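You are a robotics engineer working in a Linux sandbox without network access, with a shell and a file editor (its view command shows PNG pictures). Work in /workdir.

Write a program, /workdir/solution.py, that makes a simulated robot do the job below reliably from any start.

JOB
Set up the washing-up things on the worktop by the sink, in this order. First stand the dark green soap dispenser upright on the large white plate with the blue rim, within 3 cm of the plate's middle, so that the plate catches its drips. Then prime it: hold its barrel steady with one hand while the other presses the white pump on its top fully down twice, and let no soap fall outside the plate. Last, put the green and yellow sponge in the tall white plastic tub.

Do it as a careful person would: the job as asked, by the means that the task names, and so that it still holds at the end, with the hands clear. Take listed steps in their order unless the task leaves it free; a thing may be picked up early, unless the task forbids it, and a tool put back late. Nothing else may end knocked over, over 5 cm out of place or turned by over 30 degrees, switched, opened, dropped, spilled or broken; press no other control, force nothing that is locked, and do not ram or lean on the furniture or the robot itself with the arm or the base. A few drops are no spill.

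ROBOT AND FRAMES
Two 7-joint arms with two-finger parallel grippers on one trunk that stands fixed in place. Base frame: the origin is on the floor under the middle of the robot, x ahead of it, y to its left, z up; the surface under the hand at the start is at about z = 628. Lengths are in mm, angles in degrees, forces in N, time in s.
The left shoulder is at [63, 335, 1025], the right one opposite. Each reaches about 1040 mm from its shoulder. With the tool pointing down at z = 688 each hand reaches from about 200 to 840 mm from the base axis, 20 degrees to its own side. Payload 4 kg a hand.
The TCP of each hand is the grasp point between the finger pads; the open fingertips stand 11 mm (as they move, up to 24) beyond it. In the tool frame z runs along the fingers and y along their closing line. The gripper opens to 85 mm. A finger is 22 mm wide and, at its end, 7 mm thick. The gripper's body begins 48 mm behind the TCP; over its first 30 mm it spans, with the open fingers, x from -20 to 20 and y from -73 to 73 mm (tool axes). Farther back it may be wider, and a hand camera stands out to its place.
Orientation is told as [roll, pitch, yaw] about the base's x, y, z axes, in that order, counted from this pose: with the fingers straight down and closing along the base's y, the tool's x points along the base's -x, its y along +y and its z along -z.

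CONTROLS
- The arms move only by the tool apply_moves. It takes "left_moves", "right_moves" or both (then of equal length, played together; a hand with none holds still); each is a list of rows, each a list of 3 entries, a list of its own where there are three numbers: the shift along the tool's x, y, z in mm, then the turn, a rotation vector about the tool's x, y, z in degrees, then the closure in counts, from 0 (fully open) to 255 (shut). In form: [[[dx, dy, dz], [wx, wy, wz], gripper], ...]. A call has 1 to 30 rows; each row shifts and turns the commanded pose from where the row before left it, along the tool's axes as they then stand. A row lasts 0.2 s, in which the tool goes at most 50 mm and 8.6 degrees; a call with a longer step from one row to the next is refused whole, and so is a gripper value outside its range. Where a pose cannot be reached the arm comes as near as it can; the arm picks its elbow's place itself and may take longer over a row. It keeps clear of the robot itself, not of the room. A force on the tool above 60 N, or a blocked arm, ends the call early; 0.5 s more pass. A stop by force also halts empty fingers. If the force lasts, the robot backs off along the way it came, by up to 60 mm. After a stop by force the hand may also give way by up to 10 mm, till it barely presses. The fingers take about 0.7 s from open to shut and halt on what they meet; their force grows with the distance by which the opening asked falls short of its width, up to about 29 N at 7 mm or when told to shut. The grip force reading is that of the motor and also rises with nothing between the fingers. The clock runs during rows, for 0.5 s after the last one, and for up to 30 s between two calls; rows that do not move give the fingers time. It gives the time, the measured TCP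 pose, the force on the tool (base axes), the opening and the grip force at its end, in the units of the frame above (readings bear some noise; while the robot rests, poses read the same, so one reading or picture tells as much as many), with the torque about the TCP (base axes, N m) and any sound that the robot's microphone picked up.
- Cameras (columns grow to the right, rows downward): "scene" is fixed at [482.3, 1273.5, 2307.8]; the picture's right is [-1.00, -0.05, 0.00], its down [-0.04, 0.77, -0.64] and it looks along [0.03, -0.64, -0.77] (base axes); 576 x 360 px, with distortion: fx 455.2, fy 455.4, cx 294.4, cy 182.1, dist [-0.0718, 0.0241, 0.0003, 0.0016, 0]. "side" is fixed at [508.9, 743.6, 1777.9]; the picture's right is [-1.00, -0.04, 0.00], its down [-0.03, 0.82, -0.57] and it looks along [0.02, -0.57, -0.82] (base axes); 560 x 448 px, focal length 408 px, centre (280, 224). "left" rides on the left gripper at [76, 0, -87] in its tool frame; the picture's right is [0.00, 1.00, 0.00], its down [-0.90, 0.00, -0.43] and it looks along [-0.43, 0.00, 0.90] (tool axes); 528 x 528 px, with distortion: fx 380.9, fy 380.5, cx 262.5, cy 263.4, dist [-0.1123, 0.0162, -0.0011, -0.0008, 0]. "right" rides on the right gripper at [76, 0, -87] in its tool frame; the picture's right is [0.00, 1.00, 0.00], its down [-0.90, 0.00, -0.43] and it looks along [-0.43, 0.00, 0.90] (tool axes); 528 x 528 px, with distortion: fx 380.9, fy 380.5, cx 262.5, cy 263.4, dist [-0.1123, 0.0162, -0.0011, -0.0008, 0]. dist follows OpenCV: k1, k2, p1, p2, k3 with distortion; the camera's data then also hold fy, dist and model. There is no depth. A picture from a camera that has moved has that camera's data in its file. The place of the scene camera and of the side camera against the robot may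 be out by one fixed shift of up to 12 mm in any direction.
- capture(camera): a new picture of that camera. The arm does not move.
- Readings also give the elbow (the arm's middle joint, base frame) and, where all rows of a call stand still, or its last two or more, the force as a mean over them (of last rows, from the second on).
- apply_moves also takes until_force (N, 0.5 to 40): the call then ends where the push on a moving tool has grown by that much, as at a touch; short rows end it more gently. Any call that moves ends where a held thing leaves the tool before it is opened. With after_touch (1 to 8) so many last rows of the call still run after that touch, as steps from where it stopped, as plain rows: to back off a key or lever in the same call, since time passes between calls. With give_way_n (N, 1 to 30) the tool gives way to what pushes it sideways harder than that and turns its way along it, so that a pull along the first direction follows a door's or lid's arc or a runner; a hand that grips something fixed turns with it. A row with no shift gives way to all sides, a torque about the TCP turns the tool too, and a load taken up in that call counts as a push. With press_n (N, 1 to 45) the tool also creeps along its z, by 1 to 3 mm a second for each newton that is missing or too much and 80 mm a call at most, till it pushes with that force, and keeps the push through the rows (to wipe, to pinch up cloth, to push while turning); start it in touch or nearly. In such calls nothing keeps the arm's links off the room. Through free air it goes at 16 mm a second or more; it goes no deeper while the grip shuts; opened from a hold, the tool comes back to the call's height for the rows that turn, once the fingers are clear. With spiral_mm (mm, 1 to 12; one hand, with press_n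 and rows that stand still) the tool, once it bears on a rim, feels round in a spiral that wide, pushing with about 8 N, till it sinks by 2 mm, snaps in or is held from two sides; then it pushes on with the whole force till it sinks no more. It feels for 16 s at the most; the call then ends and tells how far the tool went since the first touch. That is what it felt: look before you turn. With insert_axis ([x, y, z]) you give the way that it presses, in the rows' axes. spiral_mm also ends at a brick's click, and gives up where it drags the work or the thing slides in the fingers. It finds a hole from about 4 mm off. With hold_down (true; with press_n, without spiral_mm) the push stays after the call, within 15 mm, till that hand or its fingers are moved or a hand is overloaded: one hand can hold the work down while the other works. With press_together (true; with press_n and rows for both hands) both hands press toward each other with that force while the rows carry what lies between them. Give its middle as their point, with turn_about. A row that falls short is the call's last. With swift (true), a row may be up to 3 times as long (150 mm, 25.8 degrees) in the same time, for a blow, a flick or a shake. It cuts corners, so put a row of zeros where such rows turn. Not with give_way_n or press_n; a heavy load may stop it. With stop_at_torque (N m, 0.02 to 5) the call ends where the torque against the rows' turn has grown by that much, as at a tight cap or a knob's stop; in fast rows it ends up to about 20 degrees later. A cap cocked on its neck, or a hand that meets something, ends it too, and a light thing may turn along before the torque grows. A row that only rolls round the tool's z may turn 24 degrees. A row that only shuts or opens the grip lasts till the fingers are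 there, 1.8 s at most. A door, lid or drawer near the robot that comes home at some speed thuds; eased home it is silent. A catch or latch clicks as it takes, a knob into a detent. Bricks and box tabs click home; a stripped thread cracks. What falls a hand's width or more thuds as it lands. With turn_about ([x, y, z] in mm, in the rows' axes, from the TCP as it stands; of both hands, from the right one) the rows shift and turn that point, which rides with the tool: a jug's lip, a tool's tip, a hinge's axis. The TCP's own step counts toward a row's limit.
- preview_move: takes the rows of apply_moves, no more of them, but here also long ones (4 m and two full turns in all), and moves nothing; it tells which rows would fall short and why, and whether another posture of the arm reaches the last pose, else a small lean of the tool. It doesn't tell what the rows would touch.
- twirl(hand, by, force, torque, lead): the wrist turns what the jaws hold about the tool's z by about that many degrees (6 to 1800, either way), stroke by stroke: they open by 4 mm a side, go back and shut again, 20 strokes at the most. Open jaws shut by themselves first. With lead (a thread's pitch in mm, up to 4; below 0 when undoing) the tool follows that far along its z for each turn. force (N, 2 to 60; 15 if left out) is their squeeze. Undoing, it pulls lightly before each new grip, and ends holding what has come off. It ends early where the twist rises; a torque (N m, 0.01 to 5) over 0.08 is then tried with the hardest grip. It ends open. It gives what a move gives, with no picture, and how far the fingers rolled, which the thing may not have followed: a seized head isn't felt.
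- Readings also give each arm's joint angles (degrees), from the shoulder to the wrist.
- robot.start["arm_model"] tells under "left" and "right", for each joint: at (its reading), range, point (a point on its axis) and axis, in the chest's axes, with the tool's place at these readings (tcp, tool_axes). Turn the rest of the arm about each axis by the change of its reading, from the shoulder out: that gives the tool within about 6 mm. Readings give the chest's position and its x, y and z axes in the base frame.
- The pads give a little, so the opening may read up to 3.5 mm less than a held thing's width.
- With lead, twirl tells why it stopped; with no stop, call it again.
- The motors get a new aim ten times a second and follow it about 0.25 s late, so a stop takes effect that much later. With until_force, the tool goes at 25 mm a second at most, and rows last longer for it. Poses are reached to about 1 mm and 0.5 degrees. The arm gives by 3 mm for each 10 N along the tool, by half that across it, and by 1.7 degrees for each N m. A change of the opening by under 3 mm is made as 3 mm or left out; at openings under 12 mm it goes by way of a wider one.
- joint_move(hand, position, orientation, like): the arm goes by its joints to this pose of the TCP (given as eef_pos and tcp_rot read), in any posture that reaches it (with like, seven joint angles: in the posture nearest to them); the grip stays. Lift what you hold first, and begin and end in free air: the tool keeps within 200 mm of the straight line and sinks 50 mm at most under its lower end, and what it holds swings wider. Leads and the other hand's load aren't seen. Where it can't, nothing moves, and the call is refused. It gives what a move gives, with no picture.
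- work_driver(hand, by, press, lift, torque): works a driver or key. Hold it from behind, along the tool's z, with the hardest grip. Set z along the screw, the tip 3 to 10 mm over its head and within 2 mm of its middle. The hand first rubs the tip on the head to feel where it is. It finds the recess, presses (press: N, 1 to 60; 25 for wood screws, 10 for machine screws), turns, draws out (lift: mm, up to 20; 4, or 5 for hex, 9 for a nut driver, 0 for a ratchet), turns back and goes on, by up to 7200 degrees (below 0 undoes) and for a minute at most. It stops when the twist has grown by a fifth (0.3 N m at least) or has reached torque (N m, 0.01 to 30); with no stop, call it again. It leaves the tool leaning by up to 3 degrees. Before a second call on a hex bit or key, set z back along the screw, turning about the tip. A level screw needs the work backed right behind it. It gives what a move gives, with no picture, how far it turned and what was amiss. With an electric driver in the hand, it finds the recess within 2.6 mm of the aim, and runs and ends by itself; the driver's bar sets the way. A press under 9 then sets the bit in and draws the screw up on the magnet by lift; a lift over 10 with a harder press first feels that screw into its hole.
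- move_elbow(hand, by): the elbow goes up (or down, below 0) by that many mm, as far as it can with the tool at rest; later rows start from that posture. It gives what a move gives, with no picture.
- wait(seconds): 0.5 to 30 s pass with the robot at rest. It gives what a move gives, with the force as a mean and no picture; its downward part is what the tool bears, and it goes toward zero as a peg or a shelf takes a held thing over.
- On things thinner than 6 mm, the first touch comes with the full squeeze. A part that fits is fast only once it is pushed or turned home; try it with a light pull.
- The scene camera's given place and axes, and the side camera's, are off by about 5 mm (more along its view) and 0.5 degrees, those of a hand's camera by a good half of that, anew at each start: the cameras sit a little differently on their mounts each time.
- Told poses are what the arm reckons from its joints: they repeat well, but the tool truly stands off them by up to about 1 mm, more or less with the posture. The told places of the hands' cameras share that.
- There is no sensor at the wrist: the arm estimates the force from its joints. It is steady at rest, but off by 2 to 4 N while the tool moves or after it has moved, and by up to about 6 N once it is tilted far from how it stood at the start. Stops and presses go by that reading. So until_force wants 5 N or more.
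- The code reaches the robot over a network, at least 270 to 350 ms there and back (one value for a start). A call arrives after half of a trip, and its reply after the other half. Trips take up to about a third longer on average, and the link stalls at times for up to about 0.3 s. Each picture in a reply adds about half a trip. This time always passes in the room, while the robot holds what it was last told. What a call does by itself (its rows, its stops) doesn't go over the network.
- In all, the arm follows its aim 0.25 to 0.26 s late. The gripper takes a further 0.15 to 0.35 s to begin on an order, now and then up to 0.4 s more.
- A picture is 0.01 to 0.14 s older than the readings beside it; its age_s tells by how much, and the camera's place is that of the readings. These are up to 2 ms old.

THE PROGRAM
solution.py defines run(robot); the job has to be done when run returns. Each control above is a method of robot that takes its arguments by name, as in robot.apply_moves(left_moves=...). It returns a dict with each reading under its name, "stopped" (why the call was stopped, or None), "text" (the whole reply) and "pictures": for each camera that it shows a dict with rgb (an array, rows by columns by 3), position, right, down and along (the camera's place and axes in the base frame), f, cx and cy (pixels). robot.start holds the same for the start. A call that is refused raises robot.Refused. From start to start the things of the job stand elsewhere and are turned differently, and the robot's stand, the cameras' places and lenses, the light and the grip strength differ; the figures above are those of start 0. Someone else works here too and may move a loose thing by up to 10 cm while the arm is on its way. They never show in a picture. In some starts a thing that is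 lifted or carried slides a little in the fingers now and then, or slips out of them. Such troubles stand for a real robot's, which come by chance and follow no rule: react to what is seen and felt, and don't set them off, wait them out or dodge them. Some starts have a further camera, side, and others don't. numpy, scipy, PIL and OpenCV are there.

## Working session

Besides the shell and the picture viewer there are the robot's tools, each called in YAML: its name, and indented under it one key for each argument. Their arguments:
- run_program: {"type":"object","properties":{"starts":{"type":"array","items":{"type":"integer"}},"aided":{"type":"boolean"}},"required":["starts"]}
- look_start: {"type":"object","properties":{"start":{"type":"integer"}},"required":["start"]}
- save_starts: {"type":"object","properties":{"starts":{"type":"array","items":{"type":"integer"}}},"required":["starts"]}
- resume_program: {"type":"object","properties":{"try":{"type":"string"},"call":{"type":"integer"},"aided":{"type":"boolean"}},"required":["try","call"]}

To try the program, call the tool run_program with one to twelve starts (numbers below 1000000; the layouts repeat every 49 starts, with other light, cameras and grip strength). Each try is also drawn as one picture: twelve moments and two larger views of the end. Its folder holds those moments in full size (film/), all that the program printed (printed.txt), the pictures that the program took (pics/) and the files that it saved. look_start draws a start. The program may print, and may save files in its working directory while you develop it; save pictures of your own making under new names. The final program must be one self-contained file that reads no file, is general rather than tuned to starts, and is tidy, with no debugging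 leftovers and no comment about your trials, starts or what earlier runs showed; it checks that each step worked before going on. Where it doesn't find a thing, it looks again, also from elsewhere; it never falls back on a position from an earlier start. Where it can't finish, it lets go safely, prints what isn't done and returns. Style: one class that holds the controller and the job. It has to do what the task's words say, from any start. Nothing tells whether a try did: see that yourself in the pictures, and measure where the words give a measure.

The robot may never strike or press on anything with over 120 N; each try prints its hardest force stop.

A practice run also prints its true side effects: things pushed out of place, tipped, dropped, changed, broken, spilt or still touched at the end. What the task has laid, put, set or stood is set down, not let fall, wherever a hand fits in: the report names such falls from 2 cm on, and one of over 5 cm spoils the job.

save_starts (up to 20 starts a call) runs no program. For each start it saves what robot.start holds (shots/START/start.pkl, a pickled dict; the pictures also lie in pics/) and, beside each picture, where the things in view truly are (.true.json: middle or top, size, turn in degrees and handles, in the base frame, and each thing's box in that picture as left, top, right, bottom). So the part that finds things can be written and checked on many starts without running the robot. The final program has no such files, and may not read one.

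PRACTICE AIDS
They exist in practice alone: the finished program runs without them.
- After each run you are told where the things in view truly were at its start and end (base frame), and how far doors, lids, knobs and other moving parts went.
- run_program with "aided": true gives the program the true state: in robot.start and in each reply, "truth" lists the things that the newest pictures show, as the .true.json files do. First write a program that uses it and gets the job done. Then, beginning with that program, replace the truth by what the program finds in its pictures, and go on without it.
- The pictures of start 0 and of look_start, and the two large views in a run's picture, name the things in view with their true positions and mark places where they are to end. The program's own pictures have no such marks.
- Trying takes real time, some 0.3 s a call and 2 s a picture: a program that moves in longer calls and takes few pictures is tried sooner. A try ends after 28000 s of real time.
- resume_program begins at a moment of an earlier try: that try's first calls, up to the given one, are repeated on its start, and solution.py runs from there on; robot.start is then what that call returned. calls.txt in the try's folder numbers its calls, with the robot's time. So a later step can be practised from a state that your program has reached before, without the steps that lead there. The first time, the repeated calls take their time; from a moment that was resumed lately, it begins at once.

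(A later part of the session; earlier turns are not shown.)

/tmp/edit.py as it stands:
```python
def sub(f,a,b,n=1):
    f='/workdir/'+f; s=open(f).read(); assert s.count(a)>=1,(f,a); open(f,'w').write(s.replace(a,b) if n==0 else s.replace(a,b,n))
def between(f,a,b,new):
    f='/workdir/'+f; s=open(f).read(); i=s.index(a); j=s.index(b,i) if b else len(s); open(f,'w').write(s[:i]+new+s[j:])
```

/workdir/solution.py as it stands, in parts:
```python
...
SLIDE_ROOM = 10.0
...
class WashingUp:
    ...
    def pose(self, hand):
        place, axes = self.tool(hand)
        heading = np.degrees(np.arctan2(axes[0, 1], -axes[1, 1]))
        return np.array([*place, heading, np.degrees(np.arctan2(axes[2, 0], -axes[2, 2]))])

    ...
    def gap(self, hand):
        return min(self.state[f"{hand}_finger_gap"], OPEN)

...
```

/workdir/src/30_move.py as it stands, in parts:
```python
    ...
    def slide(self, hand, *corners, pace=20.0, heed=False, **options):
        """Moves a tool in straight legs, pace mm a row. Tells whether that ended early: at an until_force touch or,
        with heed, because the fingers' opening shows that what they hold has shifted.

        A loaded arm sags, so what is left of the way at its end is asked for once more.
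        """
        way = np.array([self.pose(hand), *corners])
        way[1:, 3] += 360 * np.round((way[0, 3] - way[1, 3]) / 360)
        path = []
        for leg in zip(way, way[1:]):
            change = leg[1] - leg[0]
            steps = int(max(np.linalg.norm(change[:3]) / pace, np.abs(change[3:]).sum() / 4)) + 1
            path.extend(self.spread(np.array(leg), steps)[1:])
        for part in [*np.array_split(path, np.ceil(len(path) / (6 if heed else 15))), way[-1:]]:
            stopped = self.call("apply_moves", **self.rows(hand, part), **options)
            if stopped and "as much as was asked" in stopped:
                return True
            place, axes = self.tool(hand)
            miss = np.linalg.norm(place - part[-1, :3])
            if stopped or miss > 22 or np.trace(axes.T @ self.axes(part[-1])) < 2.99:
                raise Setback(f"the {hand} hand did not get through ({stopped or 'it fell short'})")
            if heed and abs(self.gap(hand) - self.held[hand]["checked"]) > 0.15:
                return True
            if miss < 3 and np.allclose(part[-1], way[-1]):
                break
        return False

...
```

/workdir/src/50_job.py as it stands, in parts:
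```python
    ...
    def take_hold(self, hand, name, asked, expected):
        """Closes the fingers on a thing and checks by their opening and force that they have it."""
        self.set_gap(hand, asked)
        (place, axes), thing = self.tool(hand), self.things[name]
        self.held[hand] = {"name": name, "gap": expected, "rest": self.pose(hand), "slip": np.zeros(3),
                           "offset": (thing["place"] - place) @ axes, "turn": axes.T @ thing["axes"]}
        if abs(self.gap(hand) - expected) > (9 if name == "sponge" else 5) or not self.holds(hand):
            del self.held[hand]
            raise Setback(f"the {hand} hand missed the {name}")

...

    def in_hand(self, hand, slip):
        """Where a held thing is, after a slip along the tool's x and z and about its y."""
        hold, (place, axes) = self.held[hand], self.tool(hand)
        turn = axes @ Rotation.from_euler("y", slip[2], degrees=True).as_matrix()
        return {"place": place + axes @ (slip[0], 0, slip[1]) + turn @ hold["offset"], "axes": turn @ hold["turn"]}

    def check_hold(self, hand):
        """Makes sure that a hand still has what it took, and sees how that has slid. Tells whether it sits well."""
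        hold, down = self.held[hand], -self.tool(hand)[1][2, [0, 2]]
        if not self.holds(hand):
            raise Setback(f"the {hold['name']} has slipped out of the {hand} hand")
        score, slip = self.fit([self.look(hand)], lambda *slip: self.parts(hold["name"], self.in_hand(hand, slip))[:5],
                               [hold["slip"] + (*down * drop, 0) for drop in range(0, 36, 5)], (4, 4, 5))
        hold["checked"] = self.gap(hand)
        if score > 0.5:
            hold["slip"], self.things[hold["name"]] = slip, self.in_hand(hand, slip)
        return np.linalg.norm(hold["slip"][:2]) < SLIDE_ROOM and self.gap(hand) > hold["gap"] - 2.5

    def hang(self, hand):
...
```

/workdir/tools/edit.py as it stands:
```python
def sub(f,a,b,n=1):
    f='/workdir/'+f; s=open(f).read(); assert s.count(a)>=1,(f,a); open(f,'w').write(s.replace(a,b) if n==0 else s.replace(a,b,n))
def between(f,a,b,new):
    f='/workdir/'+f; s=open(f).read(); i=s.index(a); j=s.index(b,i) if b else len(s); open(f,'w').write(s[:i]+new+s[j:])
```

```bash
cd /workdir; cat src/10_kin.py src/20_room.py; cat tools/dbg.py tools/build.sh
```

```text
    # ------------------------------------------------------------------ poses and kinematics

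    @staticmethod
    def level(heading):
        """The level unit vector with this heading."""
        angle = np.radians(heading)
        return np.stack([np.cos(angle), np.sin(angle), np.zeros_like(angle)], -1)

    @staticmethod
    def wrap(angle):
        return (angle + 180) % 360 - 180

    @classmethod
    def axes(cls, pose):
        """The tool's axes, as columns, for poses."""
        ahead, lean = cls.level(pose[..., 3]), np.radians(pose[..., 4:5])
        x = ahead * np.cos(lean) + np.array([0, 0, 1]) * np.sin(lean)
        z = ahead * np.sin(lean) - np.array([0, 0, 1]) * np.cos(lean)
        return np.stack([x, np.cross(z, x), z], -1)

    @classmethod
    def shifted(cls, pose, ahead=0.0, aside=0.0, up=0.0, turn=0.0):
        """Poses moved along their heading, to the left of it and upward, then turned about the vertical."""
        moved = np.array(pose, float)
        moved[..., :3] += cls.level(moved[..., 3]) * np.asarray(ahead)[..., None]
        moved[..., :3] += cls.level(moved[..., 3] + 90) * np.asarray(aside)[..., None]
        moved[..., 2] += up
        moved[..., 3] += turn
        return moved

    @staticmethod
    def spread(corners, steps):
        """Evenly spaced points along straight legs between the corners (second axis from the end)."""
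        share = np.arange(1, steps + 1)[:, None] / steps
        legs = corners[..., :-1, None, :] * (1 - share) + corners[..., 1:, None, :] * share
        return np.concatenate([corners[..., :1, :], legs.reshape(*corners.shape[:-2], -1, corners.shape[-1])], -2)

    @staticmethod
    def choices(*options):
        """Every combination of the options, as one array for each option."""
        return np.array(list(itertools.product(*options)), float).T

    def tool(self, hand):
        """The measured place and axes of a tool."""
        turn = Rotation.from_euler("xyz", self.state[f"{hand}_tcp_rot"], degrees=True).as_matrix()
        return np.array(self.state[f"{hand}_eef_pos"], float), turn @ np.diag([-1.0, 1, -1])

    def pose(self, hand):
        place, axes = self.tool(hand)
        heading = np.degrees(np.arctan2(axes[0, 1], -axes[1, 1]))
        return np.array([*place, heading, np.degrees(np.arctan2(axes[2, 0], -axes[2, 2]))])

    def joints(self, hand):
        return np.array(self.state[f"{hand}_joint angles"], float)

    def gap(self, hand):
        return min(self.state[f"{hand}_finger_gap"], OPEN)

    def read_arm(self, hand):
        """An arm's model in the base frame, restated for all joints at zero."""
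        model, chest = self.state["arm_model"][hand], np.array(self.state["chest axes"]).T
        origin, direction = np.array(self.state["chest position"]), np.array(model["axis"]) @ chest.T
        arm = {"point": np.array(model["point"]) @ chest.T + origin, "tcp": chest @ model["tcp"] + origin,
               "axis": direction / np.linalg.norm(direction, axis=1, keepdims=True),
               "axes": Rotation.from_matrix(chest @ np.array(model["tool_axes"]).T).as_matrix(),
               "range": np.array(model["range"])}
        arm["tcp"], arm["axes"], arm["point"], arm["axis"] = self.forward(arm, -np.array(model["at"]))
        return arm

    @staticmethod
    def forward(arm, joints):
        """The tool's place and axes and each joint's point and axis, for any stack of postures."""
        turn = np.broadcast_to(np.eye(3), joints.shape[:-1] + (3, 3))
        shift, points, directions = np.zeros(joints.shape[:-1] + (3,)), [], []
        for point, axis, angle in zip(arm["point"], arm["axis"], np.moveaxis(np.radians(joints), -1, 0)):
            points.append(turn @ point + shift)
            directions.append(turn @ axis)
            skew, angle = np.cross(np.eye(3), axis), np.asarray(angle)[..., None, None]
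            turn = turn @ (np.eye(3) + np.sin(angle) * skew + (1 - np.cos(angle)) * (skew @ skew))
            shift = points[-1] - turn @ point
        return turn @ arm["tcp"] + shift, turn @ arm["axes"], np.stack(points, -2), np.stack(directions, -2)

    def settle(self, hand, joints, pose, rounds):
        """Brings postures to poses with the least joint motion, as the arm does. Also gives the miss."""
        wanted = self.axes(pose)
        for left in range(rounds, -1, -1):
            place, axes, points, directions = self.forward(self.arms[hand], joints)
            miss = np.concatenate([pose[..., :3] - place, 150 * np.cross(axes, wanted, axis=-2).sum(-1)], -1)
            if not left:
                return joints, np.linalg.norm(miss, axis=-1)
            effect = np.concatenate([np.cross(directions, place[..., None, :] - points), 300 * directions], -1)
            pull = np.linalg.solve(np.swapaxes(effect, -1, -2) @ effect + 60 * np.eye(6), miss[..., None])
            step = np.degrees(effect @ pull)[..., 0]
            joints = joints + step / np.maximum(1, np.abs(step).max(-1, keepdims=True) / 25)

    def posture(self, hand, pose, swivel, flipped):
        """The joints for poses, with the elbow swung outward by swivel and the wrist either way round."""
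        arm, axes = self.arms[hand], self.axes(pose)
        shoulder, elbow, wrist = arm["point"][[1, 3, 5]]
        upper, fore = np.linalg.norm(elbow - shoulder), np.linalg.norm(wrist - elbow)
        line = pose[..., :3] - axes[..., 2] * np.linalg.norm(arm["tcp"] - wrist) - shoulder
        span = np.linalg.norm(line, axis=-1, keepdims=True)
        line, span = line / span, np.clip(span, upper - fore + 1, upper + fore - 1)
        side = np.cross([0, 0, 1], line)
        side /= np.linalg.norm(side, axis=-1, keepdims=True)
        swing = np.radians(np.asarray(swivel) * np.sign(shoulder[1]))[..., None]
        bulge = np.cross(line, side) * np.cos(swing) + side * np.sin(swing)
        along = (span ** 2 + upper ** 2 - fore ** 2) / (2 * span)
        first = (line * along + bulge * np.sqrt(upper ** 2 - along ** 2)) / upper
        second, hinge = (line * span - first * upper) / fore, np.cross(bulge, line)

        def ball_joint(turn, other_way):
            middle = np.arccos(np.clip(turn[..., 2, 2], -1, 1))
            outer = np.arctan2(turn[..., 1, 2], turn[..., 0, 2]), np.arctan2(turn[..., 2, 1], -turn[..., 2, 0])
            angles = np.degrees(np.stack([outer[0], middle, outer[1]], -1))
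            return np.where(other_way(angles)[..., None], self.wrap(angles * [1, -1, 1] + [180, 0, 180]), angles)

        links = [np.stack([np.cross(hinge, link), hinge, link], -1) for link in (first, second)]
        joints = np.concatenate([
            ball_joint(links[0], lambda angles: np.abs(angles[..., 2]) > 110),
            np.degrees(np.arccos(np.sum(first * second, -1, keepdims=True))),
            ball_joint(np.swapaxes(links[1], -1, -2) @ axes @ arm["axes"].T,
                       lambda angles: (np.abs(angles[..., 0]) > 90) != flipped)], -1)
        return self.settle(hand, joints * np.sign(arm["axis"].sum(1)), pose, 3)[0]

    def follow(self, hand, joints, path):
        """The postures that the arm goes through along paths, and how far each is from being workable."""
        postures, misses = [], []
        for pose in np.moveaxis(path, -2, 0):
            joints, miss = self.settle(hand, joints, pose, 3)
            postures.append(joints)
            misses.append(miss)
        postures = np.stack(postures, -2)
        return postures, np.maximum(np.stack(misses, -1) - 1, 0) + np.maximum(3 - self.slack(hand, postures), 0)

    def slack(self, hand, joints):
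        """How far postures are from the nearest joint limit."""
        low, high = self.arms[hand]["range"].T
        return np.minimum(joints - low, high - joints).min(-1)

    # ------------------------------------------------------------------ keeping clear

    @staticmethod
    def fingertip(gap):
        """How far the fingertips stand beyond the TCP."""
        return 24 - 13 * (gap / OPEN) ** 2.7

    @classmethod
    def hand_balls(cls, gap):
        """The gripper, its camera and the wrist as balls (x, y, z, radius) in the tool frame."""
        tip = cls.fingertip(gap)
        knuckle, crank = np.array([gap / 2 + 21.5, tip - 49]), np.array([57 + gap / 14, -68 - gap / 6])
        balls = [(0, 0, -64, 18), (0, 0, -122, 42), (0, 0, -160, 42), (0, 0, -205, 45), (0, 0, -255, 48),
                 (0, 0, -309, 56), (84, 0, -97, 21), (56, 0, -114, 10), (62, 0, -155, 21)]
        for side in (-1, 1):
            balls += [(x, side * (gap / 2 + 6.5), tip - back, 7) for x in (-5, 5) for back in (6, 18, 30)]
            balls += [(x, *(knuckle + (crank - knuckle) * share) * [side, 1], 11.5)
                      for x in (-6, 6) for share in (0, 0.33, 0.67, 1)]
            balls += [(0, side * 24, -72, 21), (62, side * 30, -155, 21)]
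            balls += [(-42, side * 9, z, 18) for z in (-92, -107)]
        return np.array(balls, float)

    @staticmethod
    def placed(balls, place, axes):
        """Balls given in the tool frame, in the base frame."""
        centres = place[..., None, :] + balls[..., :3] @ np.swapaxes(axes, -1, -2)
        return np.concatenate([centres, np.broadcast_to(balls[..., 3:], centres.shape[:-1] + (1,))], -1)

    def arm_balls(self, hand, joints):
        points = self.forward(self.arms[hand], joints)[2]
        centres = self.spread(points[..., [1, 3, 5], :], 5)[..., 2:-1, :]
        return np.concatenate([centres, np.full(centres.shape[:-1] + (1,), 56.0)], -1)

    def hand_with_load(self, hand):
        """A hand as it is now and what it holds, as balls in the tool frame."""
        balls, (place, axes) = self.hand_balls(self.gap(hand)), self.tool(hand)
        if hand not in self.held:
            return balls
        load = self.balls_of(self.held[hand]["name"])
        load = np.concatenate([load, load[load[:, 2] <= np.median(load[:, 2])] - (0, 0, SLIDE_ROOM, 0)])
        return np.concatenate([balls, self.placed(load, -place @ axes, axes.T)])

    def body(self, hand, joints):
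        """The whole arm with its hand, as balls."""
        place, axes = self.forward(self.arms[hand], joints)[:2]
        return np.concatenate([self.placed(self.hand_balls(self.gap(hand)), place, axes), self.arm_balls(hand, joints)], -2)

    def balls_of(self, name):
        """The dispenser or the sponge as balls, where it was last seen."""
        thing = self.things[name]
        if name == "sponge":
            centres = self.choices(np.linspace(-37, 37, 6), (-22, 0, 22), (-7, 7)).T
            return self.placed(np.insert(centres, 3, 10, 1), thing["place"], thing["axes"])
        balls = [(0, 0, 38, 38), (0, 0, 64, 38), (0, 0, 86, 29), (0, 0, 115, 16), (0, 0, 148, 16)]
        balls += [(along, 0, NOZZLE_HEIGHT, 6) for along in (25, 37, 49, 60)]
        balls += [(*(28 * self.level(heading)[:2]), 10, 11) for heading in np.arange(0, 360, 45.0)]
        return self.placed(np.array(balls, float), thing["place"], thing["axes"])

    def posts_of(self, name):
        """A thing as upright posts: x, y, radius, foot and top."""
        thing = self.things[name]
        x, y, foot = thing["place"]
        if name in VESSELS:
            radius, height = VESSELS[name][0][-1]
            return [(x, y, radius, foot, foot + height)]
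        if name == "dispenser" and thing["axes"][2, 2] > 0.9:
            spout = thing["place"] + np.outer((25, 38, 50, 61), thing["axes"][:, 0])
            return ([(x, y, 38, foot, foot + 92), (x, y, 27, foot, foot + 104), (x, y, 15, foot, foot + 160)]
                    + [(*point[:2], 6, foot + 148, foot + 158) for point in spout])
        balls = self.balls_of(name)[:9] if name == "dispenser" else self.placed(
            np.insert(self.choices((-30, 0, 30), (-15, 15), (0,)).T, 3, 18, 1), thing["place"], thing["axes"])
        return [(x, y, radius, z - radius, z + radius) for x, y, z, radius in balls]

    def obstacles(self, hand, without=()):
        """What a hand has to keep clear of: boxes, upright posts, the tub, and the other arm as balls.

        Things can be left out by name, and so can the "bags", the "worktop" and the other "arm".
        """
        other = HANDS[hand == "left"]
        room = {"boxes": list(UNSEEN), "posts": [TRUNK], "tubs": [],
                "balls": [] if "arm" in without else self.body(other, self.joints(other))}
        if self.corner is not None:
            room["boxes"] = [*np.add(BOXES[("worktop" in without):], (*self.corner, WORKTOP)), *UNSEEN[:self.clutter is None]]
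            room["posts"] += [*np.add(POSTS, (*self.corner, 0, WORKTOP, WORKTOP)), *(self.clutter or ())]
            room["posts"] += [] if "bags" in without else self.bags
        for name in sorted(set(self.things) - set(without) - {self.held.get(hand, {}).get("name")}):
            if name == "tub":
                room["tubs"].append(self.things[name]["place"])
            else:
                room["posts"] += self.posts_of(name)
        return room

    @staticmethod
    def clearance(balls, room):
        """The least distance between any of the balls and the room."""
        x, y, z, radius = np.moveaxis(balls.astype(np.float32), -1, 0)
        least = np.full(x.shape, 1000, np.float32)

        def listed(kind):
            return np.array(room.get(kind, ()), float).tolist()

        def outside(*gaps):
            inside = np.minimum(np.maximum.reduce(gaps), 0)
            return inside + np.sqrt(sum(np.maximum(gap, 0) ** 2 for gap in gaps))

        for low, high in listed("boxes"):
            least = np.minimum(least, outside(*(np.maximum(a - v, v - b) for v, a, b in zip((x, y, z), low, high))))
        for px, py, size, foot, top in listed("posts"):
            sideways = np.sqrt((x - px) ** 2 + (y - py) ** 2) - size
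            least = np.minimum(least, outside(sideways, np.maximum(foot - z, z - top)))
        for px, py, foot in listed("tubs"):
            wall = np.interp(z - foot, *np.array(TUB).T[::-1]) - 1.5
            sideways = np.abs(np.sqrt((x - px) ** 2 + (y - py) ** 2) - wall) - 1.5
            least = np.minimum(least, outside(sideways, z - foot - TUB[-1][1]))
        low, high = ([bound(values) for values in (x, y, z)] for bound in (np.min, np.max))
        for px, py, pz, size in listed("balls"):
            if np.all(np.abs(np.clip((px, py, pz), low, high) - (px, py, pz)) < size + 110):
                least = np.minimum(least, np.sqrt((x - px) ** 2 + (y - py) ** 2 + (z - pz) ** 2) - size - 6)
        return (least - radius).min(-1)

    def bag_push(self, balls):
        """How far balls come within a finger's width of the hanging bags, which swing aside when brushed."""
        return np.maximum(8 - self.clearance(balls, {"posts": self.bags}), 0)



class Logged(WashingUp):
    def __init__(self, robot):
        super().__init__(robot)
        self.trace = open("trace.txt", "w")
        self.n = 0
        np.set_printoptions(precision=1, suppress=True, linewidth=200)

    def say(self, *a):
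        print(*a, file=self.trace, flush=True)

    def call(self, control, **arguments):
        import sys
        stopped = super().call(control, **arguments)
        hand = arguments.get("hand") or ("right" if "right_moves" in arguments else "left")
        f = sys._getframe(1); names = []
        while f and len(names) < 3:
            names.append(f.f_code.co_name); f = f.f_back
        d = self.state
        self.say(d["time"], "/".join(names[::-1]), hand[0], self.pose(hand), "F", d[hand + "_wrist_force"], "g", d[hand + "_finger_gap"],
                 d[hand + "_grip_force"], "q", np.round(self.joints(hand)).astype(int), stopped or "",
                 " ".join(l for l in d["text"].splitlines() if "sound" in l.lower() or "heard" in l.lower()))
        return stopped

    def view(self, hand, picture):
        import pickle
        self.n += 1
        pickle.dump((hand, picture, {k: v for k, v in self.state.items() if k != "pictures"}, self.things, self.corner, None, self.held,
                     {h: MOUNTS[self.mount_score[h].argmax()] for h in HANDS}), open(f"look{self.n:02d}.pkl", "wb"))
        self.say("look", self.n, hand)
        return super().view(hand, picture)

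    def find(self, name, views):
        found = super().find(name, views)
        t = self.things.get(name, {})
        self.say("  find", name, found, t.get("place"), round(t.get("score", 0), 2),
                 (round(np.degrees(np.arctan2(*t["axes"][1::-1, 0]))), t["axes"][2]) if "axes" in t else "")
        return found


    def find_on_plate(self, view):
        t = super().find_on_plate(view)
        self.say("  on plate", t and (t["place"], round(t["score"], 2), round(np.degrees(np.arctan2(*t["axes"][1::-1, 0])))))
        return t


    def recover(self):
        import sys, traceback
        tb = sys.exc_info()[2]
        self.say("RECOVER", sys.exc_info()[1], "/".join(f.name for f in traceback.extract_tb(tb)[1:]))
        super().recover()

    def check_hold(self, hand):
        good = super().check_hold(hand)
        h = self.held[hand]
        self.say("  slip", h["slip"], round(self.match([self.last_view[hand]], self.parts(h["name"], self.things[h["name"]])[:5]), 2), "hang", round(self.hang(hand), 1), good)
        return good


def run(robot):
    Logged(robot).run()
#!/bin/bash
cd /workdir; cat src/*.py $1 > ${2:-solution.py}
```

```bash
cd /workdir; cat src/40_see.py src/45_find.py
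```

```text
    # ------------------------------------------------------------------ seeing

    def look(self, hand):
        self.last_view[hand] = self.view(hand, self.robot.capture(camera=hand)["pictures"][hand])
        return self.last_view[hand]

    def view(self, hand, picture):
        """A hand's picture freed of distortion, with each pixel rated from -1 to 1 for every colour."""
        lens = np.array([[picture["f"], 0, picture["cx"]], [0, picture.get("fy", picture["f"]), picture["cy"]], [0, 0, 1]])
        grid = cv2.initUndistortRectifyMap(lens, np.array(picture.get("dist", np.zeros(5))), None, PINHOLE,
                                           (PICTURE, PICTURE), cv2.CV_32FC1)
        rgb = cv2.GaussianBlur(cv2.remap(picture["rgb"].astype(np.float32), *grid, cv2.INTER_LINEAR), (0, 0), 0.7)
        view = {"hand": hand, "told": np.array(picture["position"], float), "tool": self.tool(hand)[1],
                "matrix": PINHOLE @ np.array([picture["right"], picture["down"], picture["along"]])}
        rgb = self.balance(hand, rgb)
        shade = np.log(rgb + 12)
        if self.gap(hand) > OPEN - 1:
            self.calibrate(view, shade[..., 1])
        seen = cv2.remap(np.ones(picture["rgb"].shape[:2], np.uint8), *grid, cv2.INTER_NEAREST)
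        view["seen"] = cv2.erode(seen, np.ones((5, 5))).astype(np.float32) * ~self.hidden(view)
        view.update({name: (2 * share - 1) * view["seen"] for name, share in self.colours(rgb, shade).items()})
        return view

    def balance(self, hand, rgb):
        """A picture without its camera's colour cast, which is judged by all the bright, pale pixels seen so far."""
        pixels = rgb[::6, ::6].reshape(-1, 3) + 1
        ratios = pixels / pixels[:, 1:2]
        self.casts[hand].extend(ratios[(pixels.max(1) < 250) & (pixels[:, 1] > 130) & (np.abs(np.log(ratios)).max(1) < 0.22)])
        return rgb / np.median([np.ones(3), *self.casts[hand]], 0).astype(np.float32)

    @staticmethod
    def colours(rgb, shade):
        def rising(values, low, high):
            return np.clip((values - low) / (high - low), 0, 1).astype(np.float32)

        def blurred(values, width):
            return cv2.GaussianBlur(values, (0, 0), width)

        red, light, blue = shade[..., 0] - shade[..., 1], rgb[..., 1], shade[..., 2] - shade[..., 1]
        yellow = rising(-blue - red, 0.28, 0.4) * rising(np.abs(red - 0.1), 0.19, 0.11) * rising(light, 55, 75)
        green = rising(-red, 0.09, 0.19) * rising(-blue, 0.09, 0.17) * rising(blue - red, -0.34, -0.19)
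        wood = rising(red, 0.12, 0.23) * rising(rgb[..., 0] - light, 14, 24) * (1 - yellow)
        nearby = np.maximum(cv2.dilate(light, np.ones((7, 7))), 140)
        white = rising(light / nearby, 0.55, 0.75) * rising(np.abs(red), 0.16, 0.09) * rising(np.abs(blue), 0.24, 0.16)
        rim, scourer = rising(blue - red, 0.1, 0.22) * rising(light, 55, 75), rising(-red, 0.27, 0.39) * rising(-blue, 0.11, 0.21)
        glow = (rgb[..., 0] / 255) ** 2.2 - (light / 255) ** 2.2
        usual = (cv2.blur(glow * wood, (151, 151)) + 1e-4) / (cv2.blur(wood, (151, 151)) + 1e-3)
        busy = blurred(np.sqrt((cv2.Sobel(shade, -1, 1, 0) ** 2 + cv2.Sobel(shade, -1, 0, 1) ** 2).sum(-1)), 1.5)
        glassy = np.maximum(rising(glow / usual, 0.6, 0.3), rising(busy, 0.5, 1.1)) * (1 - rising(blurred(rim + scourer, 4), 0.1, 0.4))
        return {"wood": wood, "white": white, "china": np.maximum(white, rim), "dark": 1 - np.maximum(white, rim),
                "sponge": np.maximum(green, yellow), "glass": glassy * (1 - blurred(white, 2)) + 0.5 * blurred(white, 2),
                "bottle": rising(-red, -0.09, 0.07) * rising(blue, 0.05, -0.03) * rising(light, 135, 105) * (1 - scourer)}

    def calibrate(self, view, shade):
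        """Gathers evidence on how far a hand's camera sits from its told place, from the edges of the open pads."""
        hand, (place, axes) = view["hand"], self.tool(view["hand"])
        slopes = [cv2.Sobel(cv2.GaussianBlur(shade, (0, 0), 0.8), -1, *order) for order in ((1, 0), (0, 1))]
        for edge in np.concatenate([np.array(PAD_EDGES) * [1, side, 1] for side in (-1, 1)]):
            points = place + self.spread(edge, int(np.linalg.norm(edge[1] - edge[0]) / 5) + 2) @ axes.T
            spots = (points - view["told"] - (MOUNTS @ axes.T)[:, None]) @ view["matrix"].T
            spots = (spots[..., :2] / spots[..., 2:]).astype(np.float32)
            along = (spots[:, -1] - spots[:, 0]).mean(0)
            across = (slopes[0] * along[1] - slopes[1] * along[0]) / np.linalg.norm(along)
            self.mount_score[hand] += np.sqrt(np.abs(cv2.remap(across, spots, None, cv2.INTER_LINEAR).mean(1))) * len(points)

    def eye(self, view):
        return view["told"] + view["tool"] @ MOUNTS[self.mount_score[view["hand"]].argmax()]

    def project(self, view, points):
        spots = (points - self.eye(view)) @ view["matrix"].T
        return spots[..., :2] / np.maximum(spots[..., 2:], 1)

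    def sample(self, view, colour, points):
        spots = self.project(view, points)
        return ndimage.map_coordinates(view[colour], np.moveaxis(spots[..., ::-1], -1, 0), order=1)

    @staticmethod
    def rays(view, step):
        """The directions in which squares of step by step pixels look."""
        pixels = np.broadcast_arrays(*np.meshgrid(*[np.arange((step - 1) / 2, PICTURE, step)] * 2), 1)
        rays = np.stack(pixels, -1) @ np.linalg.inv(view["matrix"]).T
        return rays / np.linalg.norm(rays, axis=-1, keepdims=True)

    def hidden(self, view):
        """The pixels that the robot's own hands and arms may cover."""
        rays = self.rays(view, 4)
        covered = np.zeros(rays.shape[:2], bool)
        for hand in HANDS:
            balls = self.placed(self.hand_balls(self.gap(hand)), *self.tool(hand))
            for *centre, radius in balls if hand == view["hand"] else [*balls, *self.arm_balls(hand, self.joints(hand))]:
                offset = centre - self.eye(view)
                if np.linalg.norm(offset) > radius + 30:
                    covered |= rays @ offset > np.sqrt(offset @ offset - (radius + 3) ** 2)
        return np.kron(covered, np.ones((4, 4), bool))

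    @classmethod
    def turned(cls, outline):
        """Points on an upright body of revolution."""
        circle = cls.level(np.arange(0, 360, 10.0))
        return np.concatenate([circle * radius + [0, 0, height] for radius, height in outline])

    def paint(self, view, parts):
        """A patch of the picture in which each convex part is painted with its number, and where the patch lies."""
        spots = [np.clip(self.project(view, points), -2000, 2000) for points, _ in parts]
        low = np.clip(np.concatenate(spots).min(0) - 9, 0, PICTURE).astype(int)
        high = np.clip(np.concatenate(spots).max(0) + 10, 0, PICTURE).astype(int)
        patch = np.zeros(np.maximum(high - low, 0)[::-1], np.uint8)
        for number, part in enumerate(spots if patch.size else (), 1):
            cv2.fillConvexPoly(patch, cv2.convexHull(np.round((part - low) * 16).astype(np.int32)), number, shift=4)
        return patch, (slice(low[1], high[1]), slice(low[0], high[0]))

    def match(self, views, parts):
        """How well convex parts, each with its colour, explain the views: 1 is perfect, 0 says nothing."""
        colours = sorted({colour for _, colour in parts} - {None, "background"})
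        background = np.array([True] + [colour == "background" for _, colour in parts])
        agreed, seen, whole = np.zeros((3, 2, len(colours)))
        for view in views:
            patch, window = self.paint(view, parts)
            for index, colour in enumerate(colours if patch.any() else ()):
                inside = np.array([False] + [own == colour for _, own in parts], np.uint8)[patch]
                around = cv2.dilate(inside, np.ones((3, 3)), iterations=7) * background[patch]
                for row, (mask, sign) in enumerate(((inside, 1), (around, -1))):
                    agreed[row, index] += sign * np.sum(view[colour][window] * mask)
                    seen[row, index] += np.sum(view["seen"][window] * mask)
                    whole[row, index] += np.count_nonzero(mask)
        return float(np.mean(agreed / (0.85 * seen + 0.15 * whole + 150)))

    def fit(self, views, model, seeds, steps):
        """The best match of a model and its parameters, climbing from the best seeds."""
        results, begun = [], []
        for _, best in sorted(((self.match(views, model(*seed)), tuple(seed)) for seed in seeds), reverse=True)[:12]:
            if len(begun) == 3 or any(np.all(np.abs(np.subtract(best, seed)) < 5 * np.array(steps)) for seed in begun):
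                continue
            begun.append(best)
            for scale in (1, 0.4):
                simplex = best + np.vstack([np.zeros(len(steps)), np.diag(steps) * scale])
                found = optimize.minimize(lambda guess: -self.match(views, model(*guess)), best, method="Nelder-Mead",
                                          options={"initial_simplex": simplex, "xatol": 0.2, "fatol": 1e-3, "maxfev": 150})
                best = found.x
            if np.all(np.abs(best - begun[-1])[:2] < 45):
                results.append((-found.fun, best))
        return max(results, key=lambda result: result[0], default=(0.0, None))

    def seeds(self, views, colour, region, height, radius):
        """Places in a region (two corners) around which the views mostly show a colour at some height."""
        x, y = self.choices(*(np.arange(low, high, np.clip(radius / 3, 12, 25)) for low, high in zip(*region)))
        points = np.stack([x, y, np.full(len(x), height)], -1)
        around = points[:, None] + 0.6 * radius * self.level(np.arange(0, 360, 45.0))
        rating = sum(self.sample(view, colour, around).mean(1) for view in views)
        return points[[index for index in np.argsort(-rating)[:250] if rating[index] > 0.1], :2]

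    @staticmethod
    def masked(view, keep):
        return {key: layer * keep if np.shape(layer) == keep.shape else layer for key, layer in view.items()}

    def blank(self, views, names):
        """The views with these things, as far as they are known, taken out."""
        parts = [part for name in names if name in self.things for part in self.parts(name, self.things[name])]
        views = list(views)
        for index, view in enumerate(views if parts else ()):
            patch, window = self.paint(view, parts)
            covered = np.zeros((PICTURE, PICTURE), np.uint8)
            covered[window] = patch
            views[index] = self.masked(view, cv2.dilate(covered, np.ones((7, 7))) == 0)
        return views

    def over_wood(self, view):
        """The pixels that have the wooden part of the worktop, or its upstand, behind them."""
        eye, rays = self.eye(view), self.rays(view, 1)
        spots = eye[:2] + rays[..., :2] * (eye[2] - WORKTOP) / np.maximum(-rays[..., 2:], 1e-3) - self.corner
        return np.all((spots > 4) & (spots < (720, WORK_AREA[1][1] + 50)), -1)

    # ------------------------------------------------------------------ finding things

    def find_corner(self, views):
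        """Notes where the wood ends: at the worktop's front edge and at the sink's left side."""
        def edge(places, others, order):
            points = np.stack(np.broadcast_arrays(places[:, None], others, WORKTOP), -1)[..., order]
            wood = [sum(self.sample(view, "wood", points + side * np.eye(3)[order[0]]) for view in views) for side in (-4, 4)]
            step = ndimage.gaussian_filter1d((np.clip(wood[1], -1, 1) - np.clip(wood[0], -1, 1)).mean(1), 3)
            return places[step.argmax()], step.max() > 0.8

        front, clear = edge(np.arange(100.0, 500), np.arange(-300.0, 500, 10), [0, 1, 2])
        side, also = edge(np.arange(-500.0, 350), front + np.arange(70.0, 450, 10), [1, 0, 2])
        if clear and also:
            self.corner = np.array([front, side])
            self.bags = list(np.add(BAGS, (front, side, 0, WORKTOP, WORKTOP)))
        return clear and also

    def ground(self, x, y):
        """The point of the worktop, the sink's ledge or the plate at which a thing would stand."""
        if "plate" in self.things and np.linalg.norm(self.things["plate"]["place"][:2] - (x, y)) < PLATE_RADIUS - 30:
            return np.array([x, y, WORKTOP + PLATE_FLOOR])
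        return np.array([x, y, WORKTOP + LEDGE * np.clip((self.corner[1] - y + 30) / 20, 0, 1)])

    def parts(self, name, thing):
        """A thing's convex parts, each as points and a colour.

        The glass's middle, and the barrel's edges and lower part, take on the colour of what is around them.
        """
        if name in VESSELS:
            parts = [(self.turned(VESSELS[name][0]), VESSELS[name][1])]
            parts += [(self.turned([(18, 12), (29, 112)]), None)] * (name == "glass")
        elif name == "sponge":
            parts = [(self.choices(*[(-0.5, 0.5)] * 3).T * SPONGE, "sponge")]
        else:
            tube = self.turned([(NOZZLE_RADIUS, 10), (NOZZLE_RADIUS, NOZZLE_LENGTH)])[::3, ::-1] + [0, 0, NOZZLE_HEIGHT]
            parts = [(self.turned(BARREL), None if thing["axes"][2, 2] > 0.7 else "bottle"), (self.turned([(34, 55), (34, 85), (12, 110)]), "bottle"),
                     (self.turned(COLLAR), "bottle"), (self.turned(STEM), "white"), (self.turned(HEAD), "white"), (tube, "white")]
        return [(thing["place"] + points @ thing.get("axes", np.eye(3)).T, colour) for points, colour in parts]

    def find(self, name, views):
        """Looks for a thing in the views and notes where it is. Tells whether it was found."""
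        if name in VESSELS:
            thing = self.find_vessel(name, views)
        else:
            thing = self.find_sponge(views) if name == "sponge" else self.find_dispenser(views)
        if thing:
            self.things[name] = thing
        return bool(thing)

    def find_vessel(self, name, views):
        def thing(x, y):
            return {"place": np.array([x, y, WORKTOP + LEDGE * (name == "bowl")])}

        outline, colour = VESSELS[name]
        views = self.blank(views, {"plate", "dispenser", "sponge", *["tub"] * (name == "glass")} - {name})
        if name == "glass":
            views = [self.masked(view, self.over_wood(view)) for view in views]
        region = self.corner + np.array(LEDGE_AREA if name == "bowl" else WORK_AREA)
        seeds = self.seeds(views, colour, region, WORKTOP + outline[-1][1] / 3, outline[-1][0])
        score, best = self.fit(views, lambda x, y: self.parts(name, thing(x, y)), seeds, (10, 10))
        return score > (0.36 if name == "glass" else 0.55) and {**thing(*best), "score": score}

    def standing(self, x, y, nozzle=0.0):
        """A standing dispenser: its foot, and its axes along the nozzle, across and upward."""
        return {"place": self.ground(x, y), "axes": Rotation.from_euler("z", nozzle, degrees=True).as_matrix()}

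    def find_on_plate(self, view):
        """The dispenser from above: a dark barrel on the white plate, crossed by the white pump."""
        def model(*guess):
            return [(points, "background" if colour == "white" else "dark")
                    for points, colour in self.parts("dispenser", self.standing(*guess))]

        middle = self.things["plate"]["place"][:2]
        seeds = self.seeds([view], "dark", (middle - 45, middle + 45), WORKTOP + 80, 40)
        best = self.fit([view], lambda x, y: model(x, y)[:-1], seeds, (6, 6))[1]
        if best is None:
            return None
        score, best = self.fit([view], model, [(*best, nozzle) for nozzle in range(-180, 180, 6)], (2, 2, 6))
        return score > 0.5 and {**self.standing(*best), "score": score}

    def lying(self, x, y, heading, roll=0.0, pitch=0.0, rise=0.0):
        """A dispenser on its side, from the middle of its barrel and the heading of its pump."""
        axes = Rotation.from_euler("zyz", (roll, 90 - pitch, heading), degrees=True).as_matrix()
        return {"place": self.ground(x, y) + (0, 0, BARREL[1][0] + rise) - 50 * axes[:, 2], "axes": axes}

    def fit_dispenser(self, views, posed, seeds, steps):
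        """The dispenser's best match in one kind of pose: first without its nozzle, then with it."""
        score, best = self.fit(views, lambda *guess: self.parts("dispenser", posed(*guess))[:-1], seeds, 4 * np.array(steps))
        if score < 0.2:
            return score, None
        return self.fit(views, lambda *guess: self.parts("dispenser", posed(*guess)),
                        [(*best, nozzle) for nozzle in range(-180, 180, 6)], (*steps, 6))

    def find_dispenser(self, views):
        """The dispenser, standing or, once it has been handled, perhaps fallen over."""
        region = self.corner + np.array([(WORK_AREA[0][0], LEDGE_AREA[0][1]), WORK_AREA[1]])
        score, best = self.fit_dispenser(views, self.standing, self.seeds(views, "bottle", region, WORKTOP + 85, 36), (2, 2))
        if self.fetched and score < 0.62:
            spots = self.seeds(views, "bottle", region, WORKTOP + 45, 45)[:40]
            seeds = [(*spot, heading) for spot in spots for heading in range(0, 360, 30)]
            if self.fallen():
                foot, axis = self.things["dispenser"]["place"], self.things["dispenser"]["axes"][:, 2]
                seeds.append((*(foot + 50 * axis)[:2], np.degrees(np.arctan2(*axis[1::-1]))))
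            fallen, pose = self.fit_dispenser(views, self.lying, seeds, (2, 2, 4))
            if fallen > max(score, 0.38):
                if np.linalg.norm(self.things["plate"]["place"][:2] - pose[:2]) < PLATE_RADIUS + 30:
                    pose = self.fit(views, lambda *guess: self.parts("dispenser", self.lying(*guess)),
                                    [(*pose, 0, 0)], (4, 4, 3, 6, 6, 8))[1]
                return pose is not None and {**self.lying(*pose), "score": fallen}
        return score > 0.47 and {**self.standing(*best), "score": score}

    def find_sponge(self, views):
        """The sponge, resting on any of its sides: its middle, and its axes along its length, width and thickness."""
        def thing(x, y, heading):
            axes = np.insert(self.level(np.array([heading, heading + 90.0])), upward, (0, 0, 1), 0).T
            return {"place": self.ground(x, y) + (0, 0, SPONGE[upward] / 2), "axes": axes}

        views, fits = self.blank(views, ["dispenser"]), []
        for upward in (2, 1, 0):
            spots = self.seeds(views, "sponge", self.corner + np.array(WORK_AREA), WORKTOP + SPONGE[upward] / 2, 20)
            seeds = [(*spot, heading) for spot in spots for heading in (0, 45, 90, 135)]
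            score, best = self.fit(views, lambda *guess: self.parts("sponge", thing(*guess)), seeds, (8, 8, 12))
            if score > 0.55:
                fits.append({**thing(*best), "score": score})
        return max(fits, key=lambda found: found["score"], default=None)

    def find_clutter(self, views):
        """Covers whatever else lies low on the worktop with posts."""
        x, y = self.choices(*(np.arange(low, high, 5.0) for low, high in zip(*(self.corner + np.array(WORK_AREA)))))
        points = np.stack([x, y, np.full(len(x), WORKTOP + 18)], -1)
        wood = np.array([self.sample(view, "wood", points) for view in self.blank(views, self.things)])
        taken = (wood.min(0) < -0.5) & (wood.max(0) < 0.5) & (y > self.corner[1] + 15) & (x > self.corner[0] + 15)
        taken = ndimage.binary_opening(taken.reshape(len(set(x)), -1), np.ones((3, 3))).ravel()
        points, self.clutter = points[taken, :2], []
        while len(points) and len(self.clutter) < 30:
            near = np.linalg.norm(points[:, None] - points, axis=-1) < 24
            group = near[near.sum(1).argmax()]
            middle = points[group].mean(0)
            self.clutter.append((*middle, np.linalg.norm(points[group] - middle, axis=1).max() + 4, WORKTOP, WORKTOP + 40))
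            points = points[~group]
```

```bash
cd /workdir/tools; cat > e.py <<'EOF'
from edit import *
f='src/50_job.py'
sub(f,'''        self.held[hand] = {"name": name, "gap": expected, "rest": self.pose(hand), "slip": np.zeros(3),
                           "offset"''','''        self.held[hand] = {"name": name, "gap": expected, "checked": self.gap(hand), "rest": self.pose(hand), "slip": np.zeros(3),
                           "offset"''')
sub(f,'''        hold["checked"] = self.gap(hand)
        if score > 0.5:
            hold["slip"], self.things[hold["name"]] = slip, self.in_hand(hand, slip)
        return np.linalg.norm(hold["slip"][:2]) < SLIDE_ROOM and self.gap(hand) > hold["gap"] - 2.5
''','''        known = score > 0.5 or not self.has_shifted(hand)
        hold["checked"] = self.gap(hand)
        if score > 0.5:
            hold["slip"], self.things[hold["name"]] = slip, self.in_hand(hand, slip)
        return known and np.linalg.norm(hold["slip"][:2]) < SLIDE_ROOM and self.gap(hand) > hold["gap"] - 2.5
''')
sub(f,'''    def in_hand(self, hand, slip):''','''    def has_shifted(self, hand):
        """Whether the fingers' opening has changed since the hold was last checked."""
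        return abs(self.gap(hand) - self.held[hand]["checked"]) > 0.15

    def in_hand(self, hand, slip):''')
sub('src/30_move.py','''if heed and abs(self.gap(hand) - self.held[hand]["checked"]) > 0.15:''','''if heed and self.has_shifted(hand):''')
EOF
python e.py; cd ..; tools/build.sh tools/dbg.py; python -c "import ast;ast.parse(open('solution.py').read())"; grep -n "check_hold\|has_shifted" solution.py
```

```text
535:            if heed and self.has_shifted(hand):
985:    def has_shifted(self, hand):
995:    def check_hold(self, hand):
1002:        known = score > 0.5 or not self.has_shifted(hand)
1052:        self.check_hold(hand)
1087:        self.check_hold(hand)
1167:        if not self.check_hold("right") and np.linalg.norm(self.pose("right")[:2] - self.things["plate"]["place"][:2]) > 210:
1177:        self.check_hold("right")
1376:            self.check_hold("left")
1497:    def check_hold(self, hand):
1498:        good = super().check_hold(hand)
```

run_program:
  starts: [218,224,215,221,52]

```text
start 218: the program ran to its end; ended at 289 s after 142 calls; force stops 0; side effects: none; picture: runs/022_start218/film.png
truly, at the start (base frame, mm): dish soap dispenser middle [839.0, -173.0, 875.0], turned 86.0 degrees; dinner plate middle [656.0, 404.0, 824.0], turned -175.0 degrees; soap pump middle [848.0, -174.0, 965.0], slid to -0.0 (shut 0.0, open 14.0); sponge middle [480.0, 369.0, 826.0]; white tub middle [703.0, -4.0, 875.0], turned -14.0 degrees; muddy lime middle [420.0, 191.0, 828.0], turned -90.0 degrees; muddy lime middle [470.0, 251.0, 829.0], turned -90.0 degrees; tall glass middle [700.0, 160.0, 868.0], turned -90.0 degrees; dish brush middle [400.0, 510.0, 830.0], turned -85.0 degrees; bag of chayote middle [795.0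, -120.0, 1234.0], turned -90.0 degrees
truly, at the end (base frame, mm): dish soap dispenser middle [655.0, 409.0, 879.0], turned 124.0 degrees; dinner plate middle [656.0, 404.0, 824.0], turned -175.0 degrees; soap pump middle [663.0, 414.0, 969.0], slid to -0.0 (shut 0.0, open 14.0); sponge middle [702.0, -3.0, 862.0]; white tub middle [703.0, -4.0, 875.0], turned -14.0 degrees; opened fish sauce bottle cap middle [770.0, 610.0, 1004.0], turned -90.0 degrees; opened fish sauce bottle middle [770.0, 610.0, 910.0], turned -90.0 degrees; muddy lime middle [470.0, 251.0, 829.0], turned -90.0 degrees; dish brush middle [400.0, 510.0, 830.0], turned -85.0 degrees; tall glass middle [700.0, 160.0, 868.0], turned -90.0 degrees; muddy lime middle [420.0, 191.0, 828.0], turned -90.0 degrees; mung bean jar lid middle [760.0, 730.0, 915.0], turned -90.0 degrees
truly, parts that move: soap pump slides from 0 (shut) to 14 (open) mm: -0 at the start, -0 to 14 on the way, -0 at the end; sink tap spout turns from 0 (shut) to 60 (open) degrees: 0 at the start, 0 to 0 on the way, 0 at the end; sink tap lever turns from 0 (shut) to 40 (open) degrees: -0 at the start, -0 to -0 on the way, -0 at the end; top window-side drawer slides from 0 (shut) to 360 (open) mm: -0 at the start, -0 to -0 on the way, -0 at the end; tomato ketchup bottle flip lid turns from 0 (shut) to 150 (open) degrees: -0 at the start, -0 to -0 on the way, -0 at the end
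Done.

start 224: the program ran to its end; ended at 277 s after 131 calls; force stops 0; side effects: none; picture: runs/022_start224/film.png
truly, at the start (base frame, mm): dish soap dispenser middle [780.0, -175.0, 875.0], turned 144.0 degrees; dinner plate middle [521.0, 242.0, 824.0], turned 85.0 degrees; soap pump middle [786.0, -168.0, 965.0], slid to -0.0 (shut 0.0, open 14.0); sponge middle [351.0, 115.0, 826.0]; white tub middle [728.0, 182.0, 875.0], turned 68.0 degrees; bag of lemons middle [744.0, -298.0, 1236.0], turned -90.0 degrees; bag of chayote middle [745.0, -120.0, 1234.0], turned -90.0 degrees; muddy lime middle [370.0, -29.0, 828.0], turned -90.0 degrees; muddy lime middle [420.0, 31.0, 829.0], turned -90.0 degrees; tall glass middle [650.0, -60.0, 868.0], turned -90.0 degrees
truly, at the end (base frame, mm): dish soap dispenser middle [524.0, 243.0, 879.0], turned 180.0 degrees; dinner plate middle [521.0, 242.0, 824.0], turned 85.0 degrees; soap pump middle [524.0, 252.0, 969.0], slid to -0.0 (shut 0.0, open 14.0); sponge middle [727.0, 181.0, 861.0]; white tub middle [728.0, 182.0, 875.0], turned 68.0 degrees; muddy lime middle [420.0, 31.0, 829.0], turned -90.0 degrees; dish brush middle [350.0, 510.0, 830.0], turned -85.0 degrees; bag of lemons middle [744.0, -298.0, 1236.0], turned -90.0 degrees; sink tap spout middle [692.0, -562.0, 1154.0], turned to 0.0 degrees (shut 0.0, open 60.0); muddy lime middle [370.0, -29.0, 828.0], turned -90.0 degrees
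truly, parts that move: soap pump slides from 0 (shut) to 14 (open) mm: -0 at the start, -0 to 14 on the way, -0 at the end; sink tap spout turns from 0 (shut) to 60 (open) degrees: 0 at the start, 0 to 0 on the way, 0 at the end; sink tap lever turns from 0 (shut) to 40 (open) degrees: -0 at the start, -0 to -0 on the way, -0 at the end; top window-side drawer slides from 0 (shut) to 360 (open) mm: -0 at the start, -0 to -0 on the way, -0 at the end
Done.

start 215: the program ran to its end; ended at 288 s after 139 calls; force stops 0; side effects: none; picture: runs/022_start215/film.png
truly, at the start (base frame, mm): dish soap dispenser middle [771.0, -170.0, 875.0], turned -172.0 degrees; dinner plate middle [711.0, 321.0, 824.0], turned 116.0 degrees; soap pump middle [770.0, -161.0, 965.0], slid to -0.0 (shut 0.0, open 14.0); sponge middle [326.0, 269.0, 826.0]; white tub middle [755.0, 57.0, 875.0], turned -90.0 degrees; bag of chayote middle [745.0, -120.0, 1234.0], turned -90.0 degrees; bag of lemons middle [744.0, -298.0, 1236.0], turned -90.0 degrees; muddy lime middle [370.0, 77.0, 828.0], turned -90.0 degrees; muddy lime middle [420.0, 137.0, 829.0], turned -90.0 degrees; tall glass middle [650.0, 46.0, 868.0], turned -90.0 degrees
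truly, at the end (base frame, mm): dish soap dispenser middle [710.0, 323.0, 879.0], turned -162.0 degrees; dinner plate middle [711.0, 321.0, 824.0], turned 116.0 degrees; soap pump middle [707.0, 331.0, 969.0], slid to -0.0 (shut 0.0, open 14.0); sponge middle [753.0, 57.0, 861.0]; white tub middle [755.0, 57.0, 875.0], turned -90.0 degrees; opened fish sauce bottle cap middle [720.0, 610.0, 1004.0], turned -90.0 degrees; opened fish sauce bottle middle [720.0, 610.0, 910.0], turned -90.0 degrees; tall glass middle [650.0, 46.0, 868.0], turned -90.0 degrees; bag of lemons middle [744.0, -298.0, 1236.0], turned -90.0 degrees; sink tap spout middle [692.0, -562.0, 1154.0], turned to 0.0 degrees (shut 0.0, open 60.0); muddy lime middle [420.0, 137.0, 829.0], turned -90.0 degrees
truly, parts that move: soap pump slides from 0 (shut) to 14 (open) mm: -0 at the start, -0 to 14 on the way, -0 at the end; sink tap spout turns from 0 (shut) to 60 (open) degrees: 0 at the start, 0 to 0 on the way, 0 at the end; sink tap lever turns from 0 (shut) to 40 (open) degrees: -0 at the start, -0 to -0 on the way, -0 at the end; top window-side drawer slides from 0 (shut) to 360 (open) mm: -0 at the start, -0 to -0 on the way, -0 at the end
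Done.

start 221: the program ran to its end; ended at 294 s after 129 calls; force stops 0; side effects: none; picture: runs/022_start221/film.png
truly, at the start (base frame, mm): dish soap dispenser middle [765.0, -136.0, 875.0], turned 167.0 degrees; dinner plate middle [524.0, 444.0, 824.0], turned -180.0 degrees; soap pump middle [767.0, -127.0, 965.0], slid to -0.0 (shut 0.0, open 14.0); sponge middle [302.0, 281.0, 826.0]; white tub middle [702.0, 28.0, 875.0], turned 169.0 degrees; sink tap spout middle [692.0, -562.0, 1154.0], turned to 0.0 degrees (shut 0.0, open 60.0); muddy lime middle [420.0, 234.0, 829.0], turned -90.0 degrees; muddy lime middle [370.0, 174.0, 828.0], turned -90.0 degrees; dish brush middle [350.0, 510.0, 830.0], turned -85.0 degrees; tall glass middle [650.0, 143.0, 868.0], turned -90.0 degrees
truly, at the end (base frame, mm): dish soap dispenser middle [523.0, 445.0, 879.0], turned -160.0 degrees; dinner plate middle [524.0, 444.0, 824.0], turned -180.0 degrees; soap pump middle [520.0, 454.0, 969.0], slid to -0.0 (shut 0.0, open 14.0); sponge middle [705.0, 26.0, 861.0]; white tub middle [702.0, 28.0, 875.0], turned 169.0 degrees; opened fish sauce bottle cap middle [720.0, 610.0, 1004.0], turned -90.0 degrees; dish brush middle [350.0, 510.0, 830.0], turned -85.0 degrees; muddy lime middle [420.0, 234.0, 829.0], turned -90.0 degrees; opened fish sauce bottle middle [720.0, 610.0, 910.0], turned -90.0 degrees; bag of lemons middle [744.0, -298.0, 1236.0], turned -90.0 degrees; muddy lime middle [370.0, 174.0, 828.0], turned -90.0 degrees; sink tap spout middle [692.0, -562.0, 1154.0], turned to 0.0 degrees (shut 0.0, open 60.0); mung bean jar lid middle [710.0, 730.0, 915.0], turned -90.0 degrees; tall glass middle [650.0, 143.0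, 868.0], turned -90.0 degrees
truly, parts that move: soap pump slides from 0 (shut) to 14 (open) mm: -0 at the start, -0 to 14 on the way, -0 at the end; sink tap spout turns from 0 (shut) to 60 (open) degrees: 0 at the start, 0 to 0 on the way, 0 at the end; sink tap lever turns from 0 (shut) to 40 (open) degrees: -0 at the start, -0 to -0 on the way, -0 at the end; top window-side drawer slides from 0 (shut) to 360 (open) mm: -0 at the start, -0 to -0 on the way, -0 at the end; tomato ketchup bottle flip lid turns from 0 (shut) to 150 (open) degrees: -0 at the start, -0 to -0 on the way, -0 at the end
Done.

start 52: the program ran to its end; ended at 284 s after 135 calls; force stops 0; side effects: none; picture: runs/022_start52/film.png
truly, at the start (base frame, mm): dish soap dispenser middle [764.0, -154.0, 875.0], turned -134.0 degrees; dinner plate middle [587.0, 340.0, 824.0], turned -179.0 degrees; soap pump middle [757.0, -148.0, 965.0], slid to -0.0 (shut 0.0, open 14.0); sponge middle [284.0, 208.0, 826.0]; white tub middle [755.0, 55.0, 875.0], turned -90.0 degrees; sink tap spout middle [692.0, -562.0, 1154.0], turned to 0.0 degrees (shut 0.0, open 60.0); muddy lime middle [420.0, 135.0, 829.0], turned -90.0 degrees; muddy lime middle [370.0, 75.0, 828.0], turned -90.0 degrees
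truly, at the end (base frame, mm): dish soap dispenser middle [584.0, 338.0, 879.0], turned -127.0 degrees; dinner plate middle [587.0, 340.0, 824.0], turned -179.0 degrees; soap pump middle [577.0, 344.0, 969.0], slid to -0.0 (shut 0.0, open 14.0); sponge middle [760.0, 53.0, 861.0]; white tub middle [755.0, 55.0, 875.0], turned -90.0 degrees; opened fish sauce bottle cap middle [720.0, 610.0, 1004.0], turned -90.0 degrees; dish brush middle [350.0, 510.0, 830.0], turned -85.0 degrees; muddy lime middle [420.0, 135.0, 829.0], turned -90.0 degrees; opened fish sauce bottle middle [720.0, 610.0, 910.0], turned -90.0 degrees; bag of lemons middle [744.0, -298.0, 1236.0], turned -90.0 degrees; tall glass middle [650.0, 44.0, 868.0], turned -90.0 degrees; sink tap spout middle [692.0, -562.0, 1154.0], turned to 0.0 degrees (shut 0.0, open 60.0); muddy lime middle [370.0, 75.0, 828.0], turned -90.0 degrees
truly, parts that move: soap pump slides from 0 (shut) to 14 (open) mm: -0 at the start, -0 to 14 on the way, -0 at the end; sink tap spout turns from 0 (shut) to 60 (open) degrees: 0 at the start, 0 to 0 on the way, 0 at the end; sink tap lever turns from 0 (shut) to 40 (open) degrees: -0 at the start, -0 to -0 on the way, -0 at the end; top window-side drawer slides from 0 (shut) to 360 (open) mm: -0 at the start, -0 to -0 on the way, -0 at the end
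Done.
```

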